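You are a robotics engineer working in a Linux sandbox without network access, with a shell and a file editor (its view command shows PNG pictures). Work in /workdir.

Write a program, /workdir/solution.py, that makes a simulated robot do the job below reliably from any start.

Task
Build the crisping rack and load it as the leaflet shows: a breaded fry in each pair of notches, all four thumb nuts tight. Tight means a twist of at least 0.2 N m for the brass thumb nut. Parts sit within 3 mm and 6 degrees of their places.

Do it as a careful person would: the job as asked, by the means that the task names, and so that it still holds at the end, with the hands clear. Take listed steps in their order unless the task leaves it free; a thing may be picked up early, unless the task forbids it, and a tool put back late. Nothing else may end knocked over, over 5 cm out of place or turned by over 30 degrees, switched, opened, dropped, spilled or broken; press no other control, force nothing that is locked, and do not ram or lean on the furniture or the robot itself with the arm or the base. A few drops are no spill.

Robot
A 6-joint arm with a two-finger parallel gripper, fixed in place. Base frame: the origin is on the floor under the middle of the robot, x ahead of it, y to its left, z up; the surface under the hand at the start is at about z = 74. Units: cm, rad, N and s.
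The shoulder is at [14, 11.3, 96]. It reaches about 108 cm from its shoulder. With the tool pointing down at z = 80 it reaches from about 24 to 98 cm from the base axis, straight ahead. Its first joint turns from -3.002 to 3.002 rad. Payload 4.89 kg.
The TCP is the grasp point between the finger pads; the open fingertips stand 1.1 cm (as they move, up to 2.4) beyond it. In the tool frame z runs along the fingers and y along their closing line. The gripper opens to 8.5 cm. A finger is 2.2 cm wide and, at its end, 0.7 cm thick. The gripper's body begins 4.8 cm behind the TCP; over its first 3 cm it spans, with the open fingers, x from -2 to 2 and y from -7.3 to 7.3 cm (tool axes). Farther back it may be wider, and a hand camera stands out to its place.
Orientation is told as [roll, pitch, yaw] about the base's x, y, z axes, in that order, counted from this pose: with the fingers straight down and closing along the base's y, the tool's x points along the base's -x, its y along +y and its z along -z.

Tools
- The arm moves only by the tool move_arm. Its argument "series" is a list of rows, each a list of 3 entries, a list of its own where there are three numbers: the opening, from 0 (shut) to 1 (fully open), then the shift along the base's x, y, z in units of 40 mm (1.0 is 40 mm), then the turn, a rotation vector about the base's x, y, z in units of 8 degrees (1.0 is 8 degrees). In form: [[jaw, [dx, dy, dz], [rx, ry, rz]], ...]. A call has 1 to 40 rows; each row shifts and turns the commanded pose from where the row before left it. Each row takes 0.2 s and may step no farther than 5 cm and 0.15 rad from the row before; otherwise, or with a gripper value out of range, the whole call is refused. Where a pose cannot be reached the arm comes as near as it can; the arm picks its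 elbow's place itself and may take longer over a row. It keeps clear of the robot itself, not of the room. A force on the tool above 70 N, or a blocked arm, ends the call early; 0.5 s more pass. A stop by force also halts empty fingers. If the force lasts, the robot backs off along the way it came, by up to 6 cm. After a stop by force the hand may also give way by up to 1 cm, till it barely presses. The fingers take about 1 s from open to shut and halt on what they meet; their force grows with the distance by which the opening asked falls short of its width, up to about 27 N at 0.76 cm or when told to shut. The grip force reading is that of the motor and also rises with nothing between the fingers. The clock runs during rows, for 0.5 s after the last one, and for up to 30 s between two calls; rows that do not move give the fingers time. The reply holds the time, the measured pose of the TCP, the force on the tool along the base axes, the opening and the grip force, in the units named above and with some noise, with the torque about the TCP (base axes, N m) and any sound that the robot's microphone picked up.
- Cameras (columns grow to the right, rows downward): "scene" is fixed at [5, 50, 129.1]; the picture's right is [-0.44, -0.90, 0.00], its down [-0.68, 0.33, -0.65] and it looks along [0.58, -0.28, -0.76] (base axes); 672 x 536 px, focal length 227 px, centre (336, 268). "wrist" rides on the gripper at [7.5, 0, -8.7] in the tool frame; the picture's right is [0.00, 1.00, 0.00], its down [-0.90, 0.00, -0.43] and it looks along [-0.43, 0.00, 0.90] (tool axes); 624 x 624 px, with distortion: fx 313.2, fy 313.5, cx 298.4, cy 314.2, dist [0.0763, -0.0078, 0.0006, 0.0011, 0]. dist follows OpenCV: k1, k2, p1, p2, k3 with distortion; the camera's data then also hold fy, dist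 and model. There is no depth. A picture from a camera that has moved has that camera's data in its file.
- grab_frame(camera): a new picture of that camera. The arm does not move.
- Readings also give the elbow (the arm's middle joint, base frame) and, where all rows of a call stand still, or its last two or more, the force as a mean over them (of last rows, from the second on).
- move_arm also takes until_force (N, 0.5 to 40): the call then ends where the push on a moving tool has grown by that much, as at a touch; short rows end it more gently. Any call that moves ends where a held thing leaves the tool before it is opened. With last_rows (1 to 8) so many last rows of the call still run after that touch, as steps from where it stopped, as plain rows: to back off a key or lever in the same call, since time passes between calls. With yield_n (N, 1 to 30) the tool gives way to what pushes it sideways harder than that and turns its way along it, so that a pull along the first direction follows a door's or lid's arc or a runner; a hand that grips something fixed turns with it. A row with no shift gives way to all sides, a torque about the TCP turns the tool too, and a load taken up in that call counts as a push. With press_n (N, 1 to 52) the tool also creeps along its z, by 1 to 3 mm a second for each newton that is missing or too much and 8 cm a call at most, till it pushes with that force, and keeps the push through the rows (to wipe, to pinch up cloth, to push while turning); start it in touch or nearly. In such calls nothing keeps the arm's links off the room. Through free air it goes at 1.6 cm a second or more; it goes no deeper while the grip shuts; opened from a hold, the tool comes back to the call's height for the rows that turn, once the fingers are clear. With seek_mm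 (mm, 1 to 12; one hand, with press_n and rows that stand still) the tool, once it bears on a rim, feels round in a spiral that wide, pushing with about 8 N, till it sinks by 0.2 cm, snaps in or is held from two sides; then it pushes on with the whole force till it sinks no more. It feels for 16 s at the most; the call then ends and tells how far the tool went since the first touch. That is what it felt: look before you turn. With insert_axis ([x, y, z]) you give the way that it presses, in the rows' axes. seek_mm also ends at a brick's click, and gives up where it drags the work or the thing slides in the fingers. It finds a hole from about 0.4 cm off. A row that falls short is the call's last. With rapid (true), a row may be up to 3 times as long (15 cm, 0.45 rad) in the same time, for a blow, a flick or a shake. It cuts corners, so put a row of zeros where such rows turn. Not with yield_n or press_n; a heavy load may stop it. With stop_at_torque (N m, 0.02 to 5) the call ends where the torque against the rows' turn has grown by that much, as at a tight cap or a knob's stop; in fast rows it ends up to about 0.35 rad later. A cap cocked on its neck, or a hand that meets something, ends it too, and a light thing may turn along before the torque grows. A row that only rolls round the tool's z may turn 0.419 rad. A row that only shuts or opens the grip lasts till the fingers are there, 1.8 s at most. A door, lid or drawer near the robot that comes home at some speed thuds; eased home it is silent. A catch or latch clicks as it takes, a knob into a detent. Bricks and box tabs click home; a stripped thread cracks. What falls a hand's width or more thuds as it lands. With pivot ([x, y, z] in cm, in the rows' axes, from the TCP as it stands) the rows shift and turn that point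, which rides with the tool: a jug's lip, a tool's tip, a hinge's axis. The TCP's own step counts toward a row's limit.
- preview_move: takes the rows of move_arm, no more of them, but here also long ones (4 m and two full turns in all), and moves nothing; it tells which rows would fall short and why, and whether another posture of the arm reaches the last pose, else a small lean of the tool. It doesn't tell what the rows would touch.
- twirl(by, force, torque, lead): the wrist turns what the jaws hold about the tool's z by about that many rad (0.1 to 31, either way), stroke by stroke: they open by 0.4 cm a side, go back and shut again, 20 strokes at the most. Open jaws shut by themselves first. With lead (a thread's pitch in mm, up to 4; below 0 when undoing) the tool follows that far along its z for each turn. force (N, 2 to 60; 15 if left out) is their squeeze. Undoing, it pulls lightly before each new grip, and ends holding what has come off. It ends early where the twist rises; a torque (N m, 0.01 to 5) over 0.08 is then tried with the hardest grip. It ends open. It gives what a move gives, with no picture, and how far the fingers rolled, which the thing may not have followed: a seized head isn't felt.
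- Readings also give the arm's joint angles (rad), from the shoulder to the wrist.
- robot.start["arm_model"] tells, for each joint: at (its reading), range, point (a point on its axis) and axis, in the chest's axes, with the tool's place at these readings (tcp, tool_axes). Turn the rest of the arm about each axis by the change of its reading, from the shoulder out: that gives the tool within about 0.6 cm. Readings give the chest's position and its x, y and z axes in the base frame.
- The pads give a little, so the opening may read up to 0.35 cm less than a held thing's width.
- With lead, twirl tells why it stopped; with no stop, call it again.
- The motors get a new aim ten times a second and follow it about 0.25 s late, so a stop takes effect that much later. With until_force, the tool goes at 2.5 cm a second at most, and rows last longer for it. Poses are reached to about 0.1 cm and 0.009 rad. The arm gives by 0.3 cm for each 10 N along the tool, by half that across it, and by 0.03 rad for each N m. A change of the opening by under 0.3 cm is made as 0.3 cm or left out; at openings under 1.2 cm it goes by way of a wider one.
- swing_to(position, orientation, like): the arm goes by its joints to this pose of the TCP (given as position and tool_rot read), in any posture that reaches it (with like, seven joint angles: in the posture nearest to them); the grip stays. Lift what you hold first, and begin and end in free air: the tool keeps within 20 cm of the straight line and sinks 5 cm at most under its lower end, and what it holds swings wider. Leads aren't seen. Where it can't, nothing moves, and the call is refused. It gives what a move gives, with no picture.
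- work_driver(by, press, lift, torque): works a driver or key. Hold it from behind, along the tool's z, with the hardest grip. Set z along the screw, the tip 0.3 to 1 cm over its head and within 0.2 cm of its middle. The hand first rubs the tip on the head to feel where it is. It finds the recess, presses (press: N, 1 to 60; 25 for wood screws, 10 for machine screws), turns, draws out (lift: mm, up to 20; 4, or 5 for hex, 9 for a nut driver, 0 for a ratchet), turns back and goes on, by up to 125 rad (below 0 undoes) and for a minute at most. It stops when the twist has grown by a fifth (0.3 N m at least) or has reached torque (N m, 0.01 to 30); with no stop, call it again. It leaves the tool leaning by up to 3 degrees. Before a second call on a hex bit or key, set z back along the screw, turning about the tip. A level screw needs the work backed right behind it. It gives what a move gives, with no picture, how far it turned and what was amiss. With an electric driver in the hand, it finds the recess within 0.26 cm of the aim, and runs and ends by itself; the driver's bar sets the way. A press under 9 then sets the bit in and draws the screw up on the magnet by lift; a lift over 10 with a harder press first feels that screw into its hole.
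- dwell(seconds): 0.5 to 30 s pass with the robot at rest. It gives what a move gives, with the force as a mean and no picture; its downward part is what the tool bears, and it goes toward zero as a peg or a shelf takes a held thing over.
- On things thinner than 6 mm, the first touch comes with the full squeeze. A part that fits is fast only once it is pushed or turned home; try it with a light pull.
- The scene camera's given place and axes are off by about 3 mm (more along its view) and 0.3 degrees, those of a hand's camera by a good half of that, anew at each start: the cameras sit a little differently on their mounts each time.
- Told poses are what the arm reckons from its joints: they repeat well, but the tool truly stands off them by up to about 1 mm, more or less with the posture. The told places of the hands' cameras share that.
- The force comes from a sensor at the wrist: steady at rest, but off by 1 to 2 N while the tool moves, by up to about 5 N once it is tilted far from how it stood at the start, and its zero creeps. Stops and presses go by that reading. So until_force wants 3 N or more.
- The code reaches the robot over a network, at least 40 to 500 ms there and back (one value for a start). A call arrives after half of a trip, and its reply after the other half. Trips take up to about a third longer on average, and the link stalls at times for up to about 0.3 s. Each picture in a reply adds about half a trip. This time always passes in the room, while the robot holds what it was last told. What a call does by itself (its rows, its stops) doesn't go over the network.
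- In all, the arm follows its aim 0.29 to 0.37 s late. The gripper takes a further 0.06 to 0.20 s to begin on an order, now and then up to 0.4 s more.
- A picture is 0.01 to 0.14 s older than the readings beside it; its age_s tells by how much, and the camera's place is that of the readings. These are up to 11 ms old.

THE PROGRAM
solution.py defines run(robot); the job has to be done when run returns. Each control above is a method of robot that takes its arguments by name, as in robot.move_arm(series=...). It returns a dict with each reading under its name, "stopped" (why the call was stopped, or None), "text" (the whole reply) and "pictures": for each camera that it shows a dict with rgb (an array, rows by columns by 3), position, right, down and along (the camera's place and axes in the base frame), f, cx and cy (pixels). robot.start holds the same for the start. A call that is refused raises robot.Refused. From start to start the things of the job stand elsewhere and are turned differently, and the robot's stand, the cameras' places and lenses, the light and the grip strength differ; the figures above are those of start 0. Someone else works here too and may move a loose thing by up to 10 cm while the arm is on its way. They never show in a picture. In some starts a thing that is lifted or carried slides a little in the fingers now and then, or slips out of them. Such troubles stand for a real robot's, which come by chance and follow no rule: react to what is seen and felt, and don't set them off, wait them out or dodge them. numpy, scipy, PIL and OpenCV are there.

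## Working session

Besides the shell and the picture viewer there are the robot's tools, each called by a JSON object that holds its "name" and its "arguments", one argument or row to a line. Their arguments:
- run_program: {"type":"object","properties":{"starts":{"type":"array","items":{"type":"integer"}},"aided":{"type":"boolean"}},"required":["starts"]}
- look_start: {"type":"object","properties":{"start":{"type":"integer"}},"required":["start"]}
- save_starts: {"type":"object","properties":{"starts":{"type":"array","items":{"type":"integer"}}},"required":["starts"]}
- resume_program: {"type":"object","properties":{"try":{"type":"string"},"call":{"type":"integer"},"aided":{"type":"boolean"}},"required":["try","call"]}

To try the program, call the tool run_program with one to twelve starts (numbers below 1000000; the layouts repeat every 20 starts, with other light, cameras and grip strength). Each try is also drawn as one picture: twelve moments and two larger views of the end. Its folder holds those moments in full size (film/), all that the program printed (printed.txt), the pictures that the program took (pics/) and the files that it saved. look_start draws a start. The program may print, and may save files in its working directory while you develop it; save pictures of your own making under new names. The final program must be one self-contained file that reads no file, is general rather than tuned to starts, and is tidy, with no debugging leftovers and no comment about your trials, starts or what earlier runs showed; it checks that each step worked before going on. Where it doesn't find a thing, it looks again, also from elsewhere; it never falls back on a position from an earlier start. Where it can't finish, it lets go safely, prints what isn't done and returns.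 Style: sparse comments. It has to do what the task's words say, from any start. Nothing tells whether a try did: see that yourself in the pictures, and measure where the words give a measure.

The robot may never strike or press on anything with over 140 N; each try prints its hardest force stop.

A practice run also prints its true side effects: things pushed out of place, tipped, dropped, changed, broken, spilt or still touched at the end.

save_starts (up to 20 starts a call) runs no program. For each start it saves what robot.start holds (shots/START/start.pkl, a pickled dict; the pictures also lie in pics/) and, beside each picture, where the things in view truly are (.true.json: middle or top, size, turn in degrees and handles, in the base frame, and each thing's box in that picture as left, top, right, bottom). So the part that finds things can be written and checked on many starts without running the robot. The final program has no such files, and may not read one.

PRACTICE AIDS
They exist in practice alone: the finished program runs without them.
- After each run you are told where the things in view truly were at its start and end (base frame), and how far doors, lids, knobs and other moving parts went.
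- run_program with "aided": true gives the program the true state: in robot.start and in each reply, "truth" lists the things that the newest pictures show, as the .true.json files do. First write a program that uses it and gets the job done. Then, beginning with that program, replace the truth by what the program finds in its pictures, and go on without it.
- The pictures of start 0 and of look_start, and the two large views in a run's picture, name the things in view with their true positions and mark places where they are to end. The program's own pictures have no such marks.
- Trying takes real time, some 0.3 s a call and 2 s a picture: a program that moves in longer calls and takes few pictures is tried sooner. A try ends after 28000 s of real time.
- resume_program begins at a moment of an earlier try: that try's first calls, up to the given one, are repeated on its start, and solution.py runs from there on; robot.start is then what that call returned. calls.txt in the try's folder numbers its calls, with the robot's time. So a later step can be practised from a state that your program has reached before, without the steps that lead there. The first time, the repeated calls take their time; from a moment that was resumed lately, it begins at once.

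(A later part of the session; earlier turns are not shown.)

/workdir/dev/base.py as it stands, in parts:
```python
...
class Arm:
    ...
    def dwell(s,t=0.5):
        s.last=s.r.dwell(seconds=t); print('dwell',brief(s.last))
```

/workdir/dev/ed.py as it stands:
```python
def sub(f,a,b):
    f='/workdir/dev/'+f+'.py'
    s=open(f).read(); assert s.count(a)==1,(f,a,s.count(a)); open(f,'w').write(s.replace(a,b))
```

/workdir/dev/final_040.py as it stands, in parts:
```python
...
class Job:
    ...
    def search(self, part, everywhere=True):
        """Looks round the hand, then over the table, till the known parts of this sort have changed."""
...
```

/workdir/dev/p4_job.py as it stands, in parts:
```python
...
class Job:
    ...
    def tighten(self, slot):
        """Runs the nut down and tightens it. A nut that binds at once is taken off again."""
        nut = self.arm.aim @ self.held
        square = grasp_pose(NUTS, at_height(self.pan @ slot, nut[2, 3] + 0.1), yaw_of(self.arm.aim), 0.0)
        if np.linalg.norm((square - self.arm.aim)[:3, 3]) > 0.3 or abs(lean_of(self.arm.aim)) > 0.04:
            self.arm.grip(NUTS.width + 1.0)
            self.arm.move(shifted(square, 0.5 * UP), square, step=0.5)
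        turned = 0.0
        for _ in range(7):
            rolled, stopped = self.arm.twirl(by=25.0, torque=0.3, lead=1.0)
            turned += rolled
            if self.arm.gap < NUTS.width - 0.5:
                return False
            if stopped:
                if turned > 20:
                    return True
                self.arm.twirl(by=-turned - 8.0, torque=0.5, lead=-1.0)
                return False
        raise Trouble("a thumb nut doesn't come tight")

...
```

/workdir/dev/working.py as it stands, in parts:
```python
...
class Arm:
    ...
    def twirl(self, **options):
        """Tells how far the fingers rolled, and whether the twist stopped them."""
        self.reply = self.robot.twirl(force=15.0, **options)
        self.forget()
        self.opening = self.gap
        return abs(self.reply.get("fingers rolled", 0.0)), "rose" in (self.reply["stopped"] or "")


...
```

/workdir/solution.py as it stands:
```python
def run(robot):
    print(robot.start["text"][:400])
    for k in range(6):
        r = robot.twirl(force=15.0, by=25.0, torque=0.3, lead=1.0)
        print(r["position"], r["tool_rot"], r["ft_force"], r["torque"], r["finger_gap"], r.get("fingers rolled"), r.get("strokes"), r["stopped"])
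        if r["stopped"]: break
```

```bash
cd /workdir; cp dev/final_040.py solution.py; python3 - <<'EOF'
import glob,re,numpy as np
rows=[]
for f in sorted(glob.glob('/workdir/runs/*/log.txt')):
    t=open(f).read()
    if 'twirl' not in t: continue
    g=[float(m[1]) for m in re.finditer(r'gap 2\.[5-7]\d* (\d\d\.\d)',t)]
    tw=[];cur=[]
    for l in t.split('\n'):
        m=re.search(r'fingers rolled: (\S+) \| strokes: (\d+)',l)
        if m: cur.append((float(m[1]),int(m[2])))
        if l.strip().startswith('< tighten') and cur: tw.append('%.0f/%d/%d'%(sum(c[0] for c in cur),sum(c[1] for c in cur),len(cur))); cur=[]
    if g and tw: rows.append((np.median(g),f.split('/')[3],tw))
for r in sorted(rows): print('%.1f'%r[0],r[1],*r[2])
EOF
```

```text
20.8 039_start17 41/18/3 46/25/4 39/17/3 41/21/3
21.7 034_start304 39/17/3 38/17/3 37/16/3 38/17/3
23.8 025_start209 38/17/3 38/17/3 38/17/3 38/17/3
23.8 034_start303 38/17/3 38/17/3 38/17/3 38/17/3
24.9 009_start4 38/17/3 53/27/4 38/17/3 38/17/3
25.8 034_start309 38/17/3 38/17/3 38/17/3 38/17/3
25.8 039_start15 39/20/3 38/17/3 38/17/3 38/17/3
26.7 034_start311 38/18/3 39/18/3 38/17/3 38/16/3
26.8 025_start216 38/17/3 38/17/3 38/17/3 37/16/3
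26.8 039_start16 38/17/3 38/17/3 38/17/3 37/16/3
27.8 022_start11 39/17/3 40/20/3 38/17/3 38/16/3
28.8 025_start208 38/17/3 38/17/3 38/17/3 38/17/3
28.9 025_start215 38/17/3 38/17/3 38/17/3 38/17/3
29.8 022_start12 38/17/3 38/17/3 39/18/3 38/17/3
29.9 039_start12 38/18/3 38/17/3 38/17/3 38/17/3
31.7 034_start302 38/17/3 38/17/3 38/17/3 38/17/3
31.8 025_start213 38/17/3 37/16/3 38/17/3 38/17/3
32.6 034_start308 38/17/3 38/17/3 38/17/3 38/17/3
33.8 034_start306 39/17/3 38/17/3 38/17/3 39/17/3
34.8 025_start200 38/17/3 37/17/3 38/17/3 38/17/3
35.8 025_start217 38/17/3 38/17/3 38/17/3 38/17/3
36.8 034_start305 38/17/3 38/17/3 38/17/3 38/17/3
38.8 025_start214 39/17/3 38/17/3 39/17/3 38/17/3
38.8 025_start207 38/17/3 38/17/3 38/17/3 38/17/3
39.7 034_start310 38/17/3 38/17/3 38/17/3 38/17/3
40.8 025_start201 38/17/3 38/17/3 38/17/3 38/17/3
41.7 039_start18 38/17/3 38/17/3 38/17/3 38/17/3
42.8 022_start8 38/17/3 38/17/3 38/17/3 38/17/3
42.8 022_start9 38/17/3 38/17/3 38/17/3 38/18/3
43.0 034_start300 38/17/3 37/16/3 38/17/3 38/17/3
43.8 022_start10 39/17/3 38/17/3 38/17/3 38/17/3
43.8 025_start204 38/17/3 38/17/3 38/17/3 38/17/3
43.9 039_start13 38/17/3 38/17/3 38/17/3 38/17/3
44.9 034_start307 38/17/3 38/17/3 38/17/3 38/17/3
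```

```bash
cd /workdir; cat > /tmp/e.py <<'EOF'
exec(open('/workdir/dev/ed.py').read())
sub('p4_job','''        for _ in range(7):
            rolled, stopped = self.arm.twirl(by=25.0, torque=0.3, lead=1.0)
''','''        # A weak grip may slide on the nut, so later calls ask for less, though more than the 0.2 N m wanted.
        for torque in (0.3, 0.3, 0.3, 0.26, 0.26, 0.23, 0.23, 0.23):
            rolled, stopped = self.arm.twirl(by=25.0, torque=torque, lead=1.0)
''')
EOF
python3 /tmp/e.py; grep -n -E "move_arm 3 .*gap 1\.[5-9]" runs/039_start18/log.txt | cut -c1-170 | head -12; cat > solution.py <<'EOF'
def run(robot):
    print(robot.start["finger_gap"], robot.start["grip_force"])
    for g in (1.45, 1.35, 1.25, 1.0, 0.0):
        r = robot.move_arm(series=[[g / 8.5, [0, 0, 0], [0, 0, 0]]] * 4)
        print(g, r["finger_gap"], r["grip_force"], r["text"][-200:] if "dent" in r["text"] else "")
    robot.move_arm(series=[[0.4, [0, 0, 0], [0, 0, 0]]] * 4 + [[0.4, [0, 0, 0.5], [0, 0, 0]]] * 5)
EOF
```

```text
136:  #50 move_arm 3  t 109.9 [81.08, 8.52, 77.22] [0.0, -0.004, 0.913] F [-0.5, -0.4, 0.6] gap 1.73 6.5 
173:  #64 move_arm 3  t 135.9 [73.11, -2.23, 77.13] [0.0, 0.0, 0.958] F [0.1, -0.7, 1.2] gap 1.73 8.7 
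210:  #78 move_arm 3  t 163.3 [85.32, 5.47, 77.21] [0.002, 0.002, 0.979] F [0.0, -0.4, 1.5] gap 1.73 8.9 
247:  #92 move_arm 3  t 191.9 [89.44, 2.28, 77.1] [0.002, -0.004, 0.899] F [-0.7, -1.0, 1.0] gap 1.73 9.5 
284:  #106 move_arm 3  t 220.2 [66.96, 36.74, 77.75] [0.0, 0.004, 0.258] F [0.2, -0.3, 0.5] gap 1.89 41.9 
320:  #119 move_arm 3  t 244.1 [43.6, 40.27, 77.85] [0.002, 0.0, 1.042] F [-0.2, 0.0, 0.6] gap 1.89 42.3 
356:  #132 move_arm 3  t 268.7 [35.41, 17.05, 77.83] [0.002, 0.002, -0.002] F [0.1, -0.2, 0.4] gap 1.89 41.8 
392:  #145 move_arm 3  t 295.4 [42.1, 44.98, 77.84] [0.0, -0.002, 0.79] F [-0.2, -0.3, 1.5] gap 1.89 41.5 
715:  #278 move_arm 3  t 1212.4 [77.18, -5.3, 77.25] [0.002, 0.002, 0.888] F [-0.9, -0.6, 1.0] gap 1.73 9.1 
751:  #292 move_arm 3  t 1237.0 [93.56, -0.8, 77.17] [0.0, -0.002, 0.949] F [-0.7, -0.2, 2.0] gap 1.73 7.3 
786:  #306 move_arm 3  t 1262.8 [81.38, -8.44, 77.24] [-0.002, -0.005, 0.948] F [-0.3, -0.4, 1.4] gap 1.73 5.7 
822:  #320 move_arm 3  t 1288.9 [85.6, -11.5, 77.21] [0.002, 0.001, 0.883] F [0.0, -0.4, 0.9] gap 1.73 9.2 
```

```bash
cd /workdir && cat solution.py | head -60 && cat dev/mk.sh && ls dev | head -80
```

```text
def run(robot):
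    print(robot.start["finger_gap"], robot.start["grip_force"])
    for g in (1.45, 1.35, 1.25, 1.0, 0.0):
        r = robot.move_arm(series=[[g / 8.5, [0, 0, 0], [0, 0, 0]]] * 4)
        print(g, r["finger_gap"], r["grip_force"], r["text"][-200:] if "dent" in r["text"] else "")
    robot.move_arm(series=[[0.4, [0, 0, 0], [0, 0, 0]]] * 4 + [[0.4, [0, 0, 0.5], [0, 0, 0]]] * 5)
cd /workdir; cat dev/p1_head.py dev/p2a_view.py dev/p2b_parts.py dev/p2c_find.py dev/p3_arm.py dev/p4*.py > solution.py
[ "$1" = final ] || cat dev/p9_dev.py >> solution.py
python3 -m pyflakes solution.py 2>/dev/null; python3 -c "import ast;ast.parse(open('solution.py').read())"; wc -l solution.py
a.jpg
a.png
b.png
bak1
bak2
bak3
bak4
base.py
c.png
cal0.pkl
cam.py
collect.py
digest.py
ed.py
exp10.py
exp11.py
exp12.py
exp2.py
exp3.py
exp4.py
exp5.py
exp6.py
exp7.py
exp8.py
exp9.py
final_040.py
gt26.pkl
lastpics.py
lib.py
loglib.py
m_scene_0.jpg
m_scene_12.jpg
m_scene_18.jpg
m_scene_6.jpg
m_wrist_0.jpg
m_wrist_12.jpg
m_wrist_18.jpg
m_wrist_6.jpg
mk.sh
mo.py
mont.py
off.py
p1_head.py
p2a_view.py
p2b_parts.py
p2c_find.py
p3_arm.py
p4_job.py
p9_dev.py
quick.py
rail.py
rec.sh
rec2.py
rec3.py
show.py
t1.py
t10.py
t11.py
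t12.py
t13.py
t14.py
t15.py
t16.py
t17.py
t2.py
t20.py
t21.py
t22.py
t23.py
t24.py
t25.py
t26.py
t27.py
t28.py
t29.py
t3.py
t30.py
t31.py
t32.py
t33.py
```

{"name": "resume_program", "arguments": {
  "try": "039_start18",
  "call": 92,
  "aided": true
}}

```text
start 18: the program ran to its end; ended at 204 s after 6 calls; force stops 0; side effects: rack fry6 broken; picture: runs/042_start18/film.png
truly, at the start (base frame, cm): drip pan middle [59.4, 24.0, 79.6], turned -45.0 degrees; notched rail middle [21.4, 30.9, 74.9], turned -39.0 degrees; rack spacer middle [43.6, 40.3, 76.0], turned 24.0 degrees; notched rail middle [27.8, 38.1, 74.9], turned -53.0 degrees; rack spacer middle [35.5, 17.0, 76.0], turned 55.0 degrees; notched rail middle [35.2, 41.7, 74.9], turned -48.0 degrees; rack spacer middle [67.0, 36.7, 76.0], turned -162.0 degrees; notched rail middle [50.4, 51.3, 74.9], turned 136.0 degrees; rack spacer middle [42.1, 45.0, 76.0], turned 131.0 degrees; breaded fry middle [73.1, -2.1, 75.3], turned -35.0 degrees; breaded fry middle [77.3, -5.2, 75.3], turned -39.0 degrees; breaded fry middle [81.5, -8.3, 75.3], turned -36.0 degrees; breaded fry middle [85.6, -11.4, 75.3], turned -40.0 degrees; breaded fry middle [81.1, 8.6, 75.3], turned -38.0 degrees; breaded fry middle [85.3, 5.5, 75.3], turned -34.0 degrees; breaded fry middle [89.5, 2.4, 75.3], turned -39.0 degrees
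truly, at the end (base frame, cm): drip pan middle [59.4, 24.0, 79.6], turned -45.0 degrees; notched rail middle [21.4, 30.9, 74.9], turned -39.0 degrees; rack spacer middle [43.6, 40.3, 76.0], turned 24.0 degrees; notched rail middle [27.8, 38.1, 74.9], turned -53.0 degrees; rack spacer middle [35.5, 17.0, 76.0], turned 55.0 degrees; notched rail middle [56.9, 21.5, 77.1], turned -45.0 degrees; rack spacer middle [67.0, 36.7, 76.0], turned -162.0 degrees; notched rail middle [62.0, 26.6, 77.1], turned 135.0 degrees; rack spacer middle [42.1, 45.0, 76.0], turned 131.0 degrees; breaded fry middle [60.9, 22.5, 77.9], turned -45.0 degrees; breaded fry middle [77.3, -5.2, 75.3], turned -39.0 degrees; breaded fry middle [81.5, -8.3, 75.3], turned -36.0 degrees; breaded fry middle [85.6, -11.4, 75.3], turned -40.0 degrees; breaded fry middle [64.0, 19.4, 77.9], turned -45.0 degrees; breaded fry middle [57.8, 25.6, 77.9], turned -45.0 degrees; breaded fry middle [89.5, 2.4, 75.3], turned -38.0 degrees
1.73 9.3
1.45 1.73 9.0 
1.35 1.68 14.9 
1.25 1.63 18.8 
1.0 1.41 19.1 
0.0 1.12 41.4
```

```bash
cd /workdir && cat > solution.py <<'E'
def run(robot):
    print(robot.start["finger_gap"], robot.start["grip_force"])
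    for g in (1.45, 1.35):
        r = robot.move_arm(series=[[g / 8.5, [0, 0, 0], [0, 0, 0]]] * 6)
        print(g, r["finger_gap"], r["grip_force"])
    robot.dwell(seconds=3)
    robot.move_arm(series=[[0.4, [0, 0, 0], [0, 0, 0]]] * 4 + [[0.4, [0, 0, 0.5], [0, 0, 0]]] * 5)
E
grep -n -i "fry" dev/p1_head.py dev/p4_job.py | head -60
```

```text
dev/p4_job.py:34:FRIES = Kind("fry", FRY, find_fries, (5.5, 0.9, 0.9), 1.8, 0.35, squeeze=1.54, floor=TABLE + 0.4)
dev/p4_job.py:294:        # A fry is seen nearly end on, so only a clear slide is believed.
dev/p4_job.py:304:            outlines, spread, play, least = FRY_OVER_PAN, [0.4, 0.2, 0, 0, 0, 0.03], 0.21, 0.7
dev/p4_job.py:583:            # From a little way back, a held fry hides the one below it.
dev/p4_job.py:666:        So is a nut or a fry that merely fell there.
dev/p4_job.py:720:        """Checks this layer of fries and the nuts once more, and lays a fry anew that is out of place."""
```

{"name": "resume_program", "arguments": {
  "try": "039_start18",
  "call": 92,
  "aided": true
}}

```text
start 18: the program ran to its end; ended at 203 s after 4 calls; force stops 0; side effects: none; picture: runs/043_start18/film.png
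truly, at the start (base frame, cm): drip pan middle [59.4, 24.0, 79.6], turned -45.0 degrees; notched rail middle [21.4, 30.9, 74.9], turned -39.0 degrees; rack spacer middle [43.6, 40.3, 76.0], turned 24.0 degrees; notched rail middle [27.8, 38.1, 74.9], turned -53.0 degrees; rack spacer middle [35.5, 17.0, 76.0], turned 55.0 degrees; notched rail middle [35.2, 41.7, 74.9], turned -48.0 degrees; rack spacer middle [67.0, 36.7, 76.0], turned -162.0 degrees; notched rail middle [50.4, 51.3, 74.9], turned 136.0 degrees; rack spacer middle [42.1, 45.0, 76.0], turned 131.0 degrees; breaded fry middle [73.1, -2.1, 75.3], turned -35.0 degrees; breaded fry middle [77.3, -5.2, 75.3], turned -39.0 degrees; breaded fry middle [81.5, -8.3, 75.3], turned -36.0 degrees; breaded fry middle [85.6, -11.4, 75.3], turned -40.0 degrees; breaded fry middle [81.1, 8.6, 75.3], turned -38.0 degrees; breaded fry middle [85.3, 5.5, 75.3], turned -34.0 degrees; breaded fry middle [89.5, 2.4, 75.3], turned -39.0 degrees
truly, at the end (base frame, cm): drip pan middle [59.4, 24.0, 79.6], turned -45.0 degrees; notched rail middle [21.4, 30.9, 74.9], turned -39.0 degrees; rack spacer middle [43.6, 40.3, 76.0], turned 24.0 degrees; notched rail middle [27.8, 38.1, 74.9], turned -53.0 degrees; rack spacer middle [35.5, 17.0, 76.0], turned 55.0 degrees; notched rail middle [56.9, 21.5, 77.1], turned -45.0 degrees; rack spacer middle [67.0, 36.7, 76.0], turned -162.0 degrees; notched rail middle [62.0, 26.6, 77.1], turned 135.0 degrees; rack spacer middle [42.1, 45.0, 76.0], turned 131.0 degrees; breaded fry middle [60.9, 22.5, 77.9], turned -45.0 degrees; breaded fry middle [77.3, -5.2, 75.3], turned -39.0 degrees; breaded fry middle [81.5, -8.3, 75.3], turned -36.0 degrees; breaded fry middle [85.6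, -11.4, 75.3], turned -40.0 degrees; breaded fry middle [64.0, 19.4, 77.9], turned -45.0 degrees; breaded fry middle [57.8, 25.6, 77.9], turned -45.0 degrees; breaded fry middle [89.5, 2.4, 75.3], turned -38.0 degrees
1.73 9.3
1.45 1.73 9.0
1.35 1.68 14.9
```

```bash
cd /workdir && sh dev/mk.sh final && diff solution.py dev/final_040.py; sed -n 1,420p solution.py
```

```text
1559 solution.py
1436,1438c1436,1437
<         # A weak grip may slide on the nut, so later calls ask for less, though more than the 0.2 N m wanted.
<         for torque in (0.3, 0.3, 0.3, 0.26, 0.26, 0.23, 0.23, 0.23):
<             rolled, stopped = self.arm.twirl(by=25.0, torque=torque, lead=1.0)
---
>         for _ in range(7):
>             rolled, stopped = self.arm.twirl(by=25.0, torque=0.3, lead=1.0)
"""Builds the crisping rack and loads it. Units: cm, rad, N. Poses are 4 x 4 matrices."""
import collections
import copy
import itertools

import cv2
import numpy as np
from scipy import fft, ndimage
from scipy.spatial import Delaunay, cKDTree
from scipy.spatial.transform import Rotation

TABLE = 74.0
UP = np.array([0.0, 0.0, 1.0])
FINGERS_DOWN = np.diag([-1.0, 1.0, -1.0])
FULL_GAP = 8.5


class Trouble(Exception):
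    pass


def pose(p=(0, 0, 0), yaw=0.0, pitch=0.0, roll=0.0):
    T = np.eye(4)
    T[:3, :3] = Rotation.from_euler("xyz", [roll, pitch, yaw]).as_matrix()
    T[:3, 3] = p
    return T


def tool_pose(p, yaw, lean=0.0):
    """The hand camera looks towards yaw; a positive lean points the fingers that way too."""
    T = pose(p, yaw, -lean)
    T[:3, :3] = T[:3, :3] @ FINGERS_DOWN
    return T


def nudge(v):
    T = np.eye(4)
    T[:3, :3] = Rotation.from_rotvec(v[3:]).as_matrix()
    T[:3, 3] = v[:3]
    return T


def shifted(T, d):
    T = T.copy()
    T[:3, 3] += d
    return T


def at_height(T, z):
    return shifted(T, UP * (z - T[2, 3]))


def apply(T, points):
    return np.asarray(points, float) @ T[:3, :3].T + T[:3, 3]


def inv(T):
    return np.linalg.inv(T)


def unit(v):
    return v / np.maximum(np.linalg.norm(v, axis=-1, keepdims=True), 1e-9)


def heading(a):
    return np.array([np.cos(a), np.sin(a), 0.0])


def wrap(a, period=2 * np.pi):
    return (a + period / 2) % period - period / 2


def yaw_of(T):
    """The turn about the vertical, read from the y axis, which leaning leaves alone."""
    return np.arctan2(-T[0, 1], T[1, 1])


def apart(a, b):
    return float(np.hypot(a[0] - b[0], a[1] - b[1]))


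def tip_reach(gap):
    """How far the fingertips stand beyond the TCP."""
    return float(np.interp(gap, [2.5, 3.4, 5.1, 7.0, 8.5], [2.42, 2.36, 2.12, 1.65, 1.12]))


def box(x, y, z):
    return np.array(list(itertools.product(x, y, z)), float)


def ring(radius, z, centre=(0, 0), n=24):
    a = np.arange(n) * 2 * np.pi / n
    return np.stack([centre[0] + radius * np.cos(a), centre[1] + radius * np.sin(a), np.full(n, z)], 1)


def hand_boxes(gap):
    """Fingers, linkage and palm as (x, y, z) ranges in the tool frame."""
    g, tip = gap / 2, tip_reach(gap)
    half = [((-1.1, 1.1), (g, g + 0.75), (tip - 1.0, tip)),
            ((-1.1, 1.1), (g, g + 1.4), (tip - 4.2, tip - 0.6)),
            ((-1.4, 1.4), (g, g + 3.1), (tip - 6.0, tip - 4.2)),
            ((-2.0, 2.0), (min(g, 2.5), 7.3), (-7.8, tip - 6.0)),
            ((-2.0, 2.0), (0.0, 3.0), (-7.8, -4.8))]
    return half + [(x, (-y[1], -y[0]), z) for x, y, z in half]


LIGHT = np.array([1.0, 1.0, 1.0]) / 3
BLUE = np.array([-1.0, 0.0, 1.0])
RED = np.array([1.0, -1.0, 0.0])
YELLOW = np.array([0.0, 1.0, -1.0])


def camera_pose(picture):
    T = pose(picture["position"])
    axes = np.array([picture["right"], picture["down"], picture["along"]], float).T
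    T[:3, :3] = Rotation.from_matrix(axes).as_matrix()
    return T


class View:
    """A white-balanced picture with its camera. Pixels that the hand covers are not free."""

    def __init__(self, picture, tool=None, gap=FULL_GAP, mount=np.eye(4)):
        self.told = camera_pose(picture)
        self.tool = tool
        self.focal = np.array([picture["f"], picture.get("fy", picture["f"])], float)
        self.centre = np.array([picture["cx"], picture["cy"]], float)
        self.dist = np.array(picture.get("dist", np.zeros(5)), float)
        self.remount(mount)
        rgb = np.asarray(picture["rgb"], np.float32)
        self.size = np.array(rgb.shape[1::-1])
        self.free = np.ones(rgb.shape[:2], np.uint8)
        if tool is not None:
            self.free = self.past([apply(tool, box(*ranges)) for ranges in hand_boxes(gap)]).free
        pixels = rgb[::4, ::4].reshape(-1, 3)
        level = pixels.mean(1)
        grey = pixels[(np.ptp(pixels, axis=1) < 0.3 * level) & (level > 55) & (level < 235)]
        if len(grey) > 500:
            rgb = rgb / np.median(grey / grey.mean(1, keepdims=True), axis=0)
        self.rgb = cv2.GaussianBlur(rgb, (0, 0), 0.7)

    def past(self, solids):
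        """This view, less the pixels that these convex solids cover."""
        view, free = copy.copy(self), np.ones_like(self.free)
        for corners in solids:
            cv2.fillConvexPoly(free, cv2.convexHull(self.project(corners).clip(-2000, 2000).astype(np.int32)), 0)
        view.free = self.free & cv2.erode(free, np.ones((3, 3), np.uint8))
        return view

    def remount(self, mount):
        self.pose = self.told @ mount
        self.eye = self.pose[:3, 3]

    def project(self, points):
        q = (np.asarray(points, float) - self.eye) @ self.pose[:3, :3]
        depth = np.maximum(q[..., 2], 1e-3)
        x, y = (q[..., 0] / depth).clip(-2.5, 2.5), (q[..., 1] / depth).clip(-2.5, 2.5)
        k1, k2, p1, p2, k3 = self.dist
        r = x * x + y * y
        near = np.minimum(r, 3.0)
        gain = 1 + near * (k1 + near * (k2 + near * k3))
        bent = np.stack([x * gain + 2 * p1 * x * y + p2 * (r + 2 * x * x),
                         y * gain + 2 * p2 * x * y + p1 * (r + 2 * y * y)], -1)
        return bent * self.focal + self.centre

    def scale(self, point):
        """Pixels to the centimetre there."""
        return self.focal[0] / np.linalg.norm(np.asarray(point) - self.eye, axis=-1)

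    def rays(self, pixels):
        flat = (np.asarray(pixels, float).reshape(-1, 1, 2) - self.centre) / self.focal
        straight = cv2.undistortPoints(flat, np.eye(3), self.dist).reshape(-1, 2)
        return unit(np.c_[straight, np.ones(len(straight))] @ self.pose[:3, :3].T)

    def hit(self, pixels, z):
        d = self.rays(pixels)
        return self.eye + d * ((z - self.eye[2]) / np.minimum(d[:, 2], -1e-3))[:, None]

    def sample(self, pixels, image=None):
        flat = pixels.reshape(len(pixels), -1, 2).astype(np.float32)
        image = self.rgb if image is None else image
        got = cv2.remap(image, flat[..., 0], flat[..., 1], cv2.INTER_LINEAR, borderMode=cv2.BORDER_REPLICATE)
        return got.reshape(pixels.shape[:-1] + image.shape[2:])

    def shows(self, pixels):
        inside = ((pixels >= 2) & (pixels <= self.size - 3)).all(-1)
        return inside & (self.sample(pixels, self.free) > 0)

    def plan(self, centre, z, width, cell):
        """The plane at height z as seen from straight above, and where it is in view."""
        steps = np.arange(-width / 2, width / 2, cell)
        points = np.stack(np.broadcast_arrays(centre[0] + steps[None], centre[1] + steps[:, None], z), -1)
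        pixels = self.project(points)
        return points, self.sample(pixels), self.shows(pixels)


def tint(rgb, cue):
    return rgb @ cue / (2 * rgb @ LIGHT + 30)


def fall(*cues):
    """An edge test: one of these cues is higher inside."""
    def test(inner, outer):
        return np.max([(inner - outer) @ c for c in cues], 0) / ((inner + outer) @ LIGHT + 30).mean(1, keepdims=True)
    return test


def fade(cue):
    """An edge test that shade doesn't fool: the tint is stronger inside."""
    return lambda inner, outer: tint(inner, cue) - tint(outer, cue)


class Outline:
    """The border of a convex patch or solid, with the test and the least contrast that mark it in a picture."""

    def __init__(self, corners, test, contrast, samples, keep=None, rough=0.05):
        self.corners, self.test, self.contrast = corners, test, contrast
        self.samples, self.keep, self.rough = samples, keep, rough

    def trace(self, eye, T):
        """Points on the border as it is seen from there, with its direction at each, in the thing's frame."""
        rays = apply(T, self.corners) - eye
        flat = rays[:, :2] / np.maximum(-rays[:, 2:], 0.5)
        order = cv2.convexHull((1000 * flat).astype(np.float32), returnPoints=False)[:, 0]
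        order = np.r_[order, order[0]]
        run = np.r_[0, np.cumsum(np.linalg.norm(np.diff(flat[order], axis=0), axis=1))]
        at = np.interp((np.arange(self.samples) + 0.5) / self.samples * run[-1], run, np.arange(len(run)))
        k = np.minimum(at.astype(int), len(order) - 2)
        sides = np.diff(self.corners[order], axis=0)[k]
        points = self.corners[order[k]] + sides * (at - k)[:, None]
        wanted = self.keep(points, apply(inv(T), eye)) if self.keep else slice(None)
        return points[wanted], unit(sides)[wanted]


class Line(Outline):
    """A chain of edges of a metal part that are always in sight from above."""

    def __init__(self, corners, spacing):
        super().__init__(np.array(corners, float), fall(LIGHT, -LIGHT), 0.015, 0)
        pieces = [(a + s * (b - a), unit(b - a)) for a, b in zip(self.corners, self.corners[1:])
                  for n in [np.ceil(np.linalg.norm(b - a) / spacing)] for s in (np.arange(n) + 0.5) / n]
        self.pieces = np.array(pieces).transpose(1, 0, 2)

    def trace(self, eye, T):
        return self.pieces


class Edges:
    """Where a view has the outlines of a thing, searched across them from its supposed pose."""

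    def __init__(self, view, outlines, T, reach):
        self.view = view
        steps = np.arange(-np.ceil(reach) - 2, np.ceil(reach) + 3)
        found = []
        for outline in outlines:
            points, along = outline.trace(view.eye, T)
            if not len(points):
                continue
            at = view.project(apply(T, points))
            tangent = unit(view.project(apply(T, points + 0.02 * along)) - at)
            normal = np.stack([-tangent[:, 1], tangent[:, 0]], 1)
            lines = at[:, None] + steps[None, :, None] * normal[:, None]
            colours = view.sample(lines)
            slope = outline.test(colours[:, :-2], colours[:, 2:]) / outline.contrast
            inner = slope[:, 1:-1]
            peak = (inner >= slope[:, :-2]) & (inner >= slope[:, 2:])
            merit = peak * np.tanh(inner.clip(0) / 3) / (1 + (steps[2:-2] / (0.7 * reach)) ** 2)
            k, row = merit.argmax(1), np.arange(len(at))
            a, b, c = slope[row, k], slope[row, k + 1], slope[row, k + 2]
            offset = steps[k + 2] + (0.5 * (a - c) / np.minimum(a - 2 * b + c, -1e-6)).clip(-0.5, 0.5)
            clear = view.shows(lines)
            seen = clear[:, len(steps) // 2] & clear[row, k + 1] & clear[row, k + 3]
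            weight = (merit[row, k] > 0) * (b - 0.4).clip(0, 1)
            rough = np.full(len(at), max(0.9, outline.rough * view.scale(T[:3, 3])))
            found.append(np.c_[points, normal, (at * normal).sum(1) + offset, weight, rough][seen])
        found = np.concatenate(found) if found else np.zeros((0, 8))
        self.points, self.normals = found[:, :3], found[:, 3:5]
        self.lines, self.weights, self.rough = found[:, 5:].T

    def misses(self, T):
        return (self.view.project(apply(T, self.points)) * self.normals).sum(1) - self.lines

    def support(self, T):
        return float(self.weights @ (np.abs(self.misses(T)) < self.rough)), len(self.weights)


def settle(misses, edges, x, spread, slack):
    """Robust least squares from x, with a prior of that spread about zero."""
    weights, rough = np.concatenate([(e.weights, e.rough) for e in edges], axis=1)
    loose = np.flatnonzero(spread)
    x, prior = x.copy(), 1 / spread[loose] ** 2
    r = misses(x)
    J = np.stack([misses(x + 1e-4 * np.eye(len(x))[k]) - r for k in loose], 1) / 1e-4
    step = np.zeros(len(loose))
    for tolerance in (slack, slack, slack / 2, slack / 2, slack / 3):
        w = weights / (1 + ((r + J @ step) / np.maximum(tolerance, rough)) ** 2) ** 2
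        step = -np.linalg.solve((J.T * w) @ J + np.diag(prior), (J.T * w) @ r + prior * x[loose])
    x[loose] += step
    return x


def fit(views, outlines, guess, spread, reach):
    """The pose that lays the outlines on the pictures' edges, the share of them found there and the share in view."""
    x, spread = np.zeros(6), np.asarray(spread, float)
    for share in (1.0, 0.6, 0.3, 0.0):
        T = guess @ nudge(x)
        pixels = [max(2.0, max(share * reach, outlines[0].rough) * view.scale(T[:3, 3])) for view in views]
        edges = [Edges(view, outlines, T, n) for view, n in zip(views, pixels)]
        x = settle(lambda v: np.concatenate([e.misses(guess @ nudge(v)) for e in edges]), edges, x, spread, max(pixels))
    T = guess @ nudge(x)
    found, seen = np.sum([e.support(T) for e in edges], axis=0)
    return T, found / max(seen, 1), seen / len(views) / sum(len(o.trace(views[0].eye, T)[0]) for o in outlines)


POSTS = list(itertools.product((-11.5, 11.5), (-3.6, 3.6)))
POST_TOP = 11.3
PAN_FLOOR = 0.5
NOTCHES = (-6.6, -2.2, 2.2, 6.6)


def pan_outlines():
    """The pan's sides and its ends. The foot of its wall counts only where it stands well out from under the rim."""
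    def sharp(axis, half):
        def keep(P, eye):
            stands_out = (abs(eye[axis]) - half) / eye[2] > 0.17 + eye[2] / 125
            return ((np.abs(P[:, 0]) < 13.9) == axis) & ((P[:, 2] > 1.3) | stands_out)
        return keep

    profile = [(1.43, 0.0)] + [(1.45 + 0.25 * np.cos(e), 1.6 + 0.25 * np.sin(e)) for e in np.linspace(-1.2, 1.2, 9)]
    wall = [[su * (12.81 + r * np.cos(t)), sv * (6.81 + r * np.sin(t)), z] for r, z in profile
            for su, sv in itertools.product((-1, 1), repeat=2) for t in np.linspace(0, np.pi / 2, 7)]
    return [Outline(np.array(wall), fall(BLUE), 0.04, 240, keep) for keep in (sharp(1, 8.3), sharp(0, 14.3))]


def rail_outlines():
    def lead_in(c):
        def open_above(P, eye):
            exit_at = P[:, 0] + 0.4 * (eye[0] - P[:, 0]) / (eye[2] - P[:, 2])
            return (np.abs(P[:, 1]) < 0.65) & (np.abs(exit_at - c) < 1.3)
        return Outline(box((c - 1.05, c + 1.05), (-0.7, 0.7), [0.5]), fall(LIGHT, -LIGHT), 0.015, 20, open_above)

    ends = [-10.55] + [c + d for c in NOTCHES for d in (-1.42, 1.42)] + [10.55]
    outlines = [lead_in(c) for c in NOTCHES]
    for span in zip(ends[::2], ends[1::2]):
        outlines.append(Outline(box(span, (-0.7, 0.7), [0.9]), fall(LIGHT, -LIGHT), 0.015, 20,
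                                lambda P, eye: np.abs(P[:, 0]) < 10.3))
    for u in (-11.5, 11.5):
        outlines.append(Outline(ring(1.05, 0.9, (u, 0)), fall(LIGHT, -LIGHT), 0.015, 20,
                                lambda P, eye: np.abs(P[:, 0]) > 10.8))
        outlines.append(Outline(ring(0.36, 0.76, (u, 0)), fall(-LIGHT), 0.05, 16))
    return outlines


def fallen_rail_outlines():
    """A rail on its side, with its teeth towards y."""
    notch = [(-1.42, 0.9), (-1.05, 0.5), (-1.05, -0.1), (1.05, -0.1), (1.05, 0.5), (1.42, 0.9)]
    teeth = [(-10.6, 0.9)] + [(c + x, y) for c in NOTCHES for x, y in notch] + [(10.6, 0.9)]
    ends = [Line([(u + 1.05 * np.sin(a), y, 1.05 * np.cos(a)) for a in (-0.9, -0.3, 0.3, 0.9)], 0.3)
            for u in (-11.5, 11.5) for y in (-0.9, 0.9)]
    return [Line([(x, y, 0.7) for x, y in teeth], 0.25), Line(box((-10.6, 10.6), [-0.9], [0.7]), 0.6)] + ends


class NotchSides(Outline):
    """The borders of the notches' sides, which are duller than a rail's level faces."""

    def __init__(self):
        super().__init__(None, fall(-LIGHT), 0.02, 6)

    def trace(self, eye, T):
        u, _, z = apply(inv(T), eye)
        borders = []
        for c, side in itertools.product(NOTCHES, (-1, 1)):
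            behind = side * (u - c) - 1.05
            if behind < 0.65 * z:
                low = -0.1 if behind < 0 else 0.5
                borders += [(c + 1.42 * side, 0.9, side), (c + 1.05 * side, low, -side)]
        across = np.linspace(-0.5, 0.5, self.samples)
        return (np.array([(x, y, h) for x, h, _ in borders for y in across]),
                np.array([(0.0, way, 0.0) for _, _, way in borders for _ in across]))


def barrel(radius, height):
    return np.r_[ring(radius, -height / 2), ring(radius, height / 2)]


def tipped_nut_outlines(tilt):
    """The borders of a nut's disc and hub, with its top tipped towards x."""
    tipped = pose(pitch=tilt)

    def border(own, other, samples):
        def beside_other(P, eye):
            x, y, z = apply(inv(tipped), P + np.linspace(-3, 3, 61)[:, None, None] * unit(eye - P)).T
            return ~((np.hypot(x, y) < other[0]) & (other[1] < z) & (z < other[2])).any(1)
        corners = apply(tipped, np.r_[ring(own[0], own[1]), ring(own[0], own[2])])
        return Outline(corners, lambda *sides: np.maximum(fade(YELLOW)(*sides), fall(LIGHT)(*sides)), 0.04, samples,
                       beside_other, 0.12)

    disc, hub = (1.32, -0.17, 0.73), (0.71, -0.73, -0.17)
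    hole = [Outline(apply(tipped, ring(0.31, 0.78)), fall(-LIGHT), 0.04, 24)] * (tilt < 1)
    return [border(disc, hub, 48), border(hub, disc, 48)] + hole


def fry_outlines(test):
    section = np.array([(0.83, 0.61), (0.55, 0.89), (-0.55, 0.89), (-0.83, 0.61)])
    corners = np.concatenate([np.c_[np.full(8, side * x), size * np.r_[section, -section]]
                              for side in (-1, 1) for x, size in ((5.06, 1.0), (5.47, 0.69))])
    return [Outline(corners, test, 0.02, 60, lambda P, eye: np.abs(P[:, 0]) < 4.7, 0.13),
            Outline(corners, test, 0.02, 300, lambda P, eye: np.abs(P[:, 0]) > 4.9, 0.13)]


PAN = pan_outlines()
RAIL = rail_outlines()
FALLEN_RAIL = fallen_rail_outlines()
UPTURNED_RAIL = [Line(box((-10.6, 10.6), [y], [0.9]), 0.7) for y in (-0.7, 0.7)] + RAIL[-4:]
HELD_RAIL = [NotchSides(),
             Outline(box((-10.5, 10.5), (-0.7, 0.7), [0.9]), fall(LIGHT, -LIGHT), 0.015, 80,
                     lambda P, eye: (np.abs(np.abs(np.abs(P[:, 0]) - 4.4) - 2.2) > 1.5) & (P[:, 0] * eye[0] > 0))]
SPACER = [Outline(barrel(0.93, 4.0), fade(RED), 0.03, 40, rough=0.08),
          Outline(ring(0.95, 2.0), fall(RED, LIGHT), 0.025, 36),
          Outline(ring(0.38, 1.88), fall(-LIGHT), 0.04, 16, rough=0.08)]
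```

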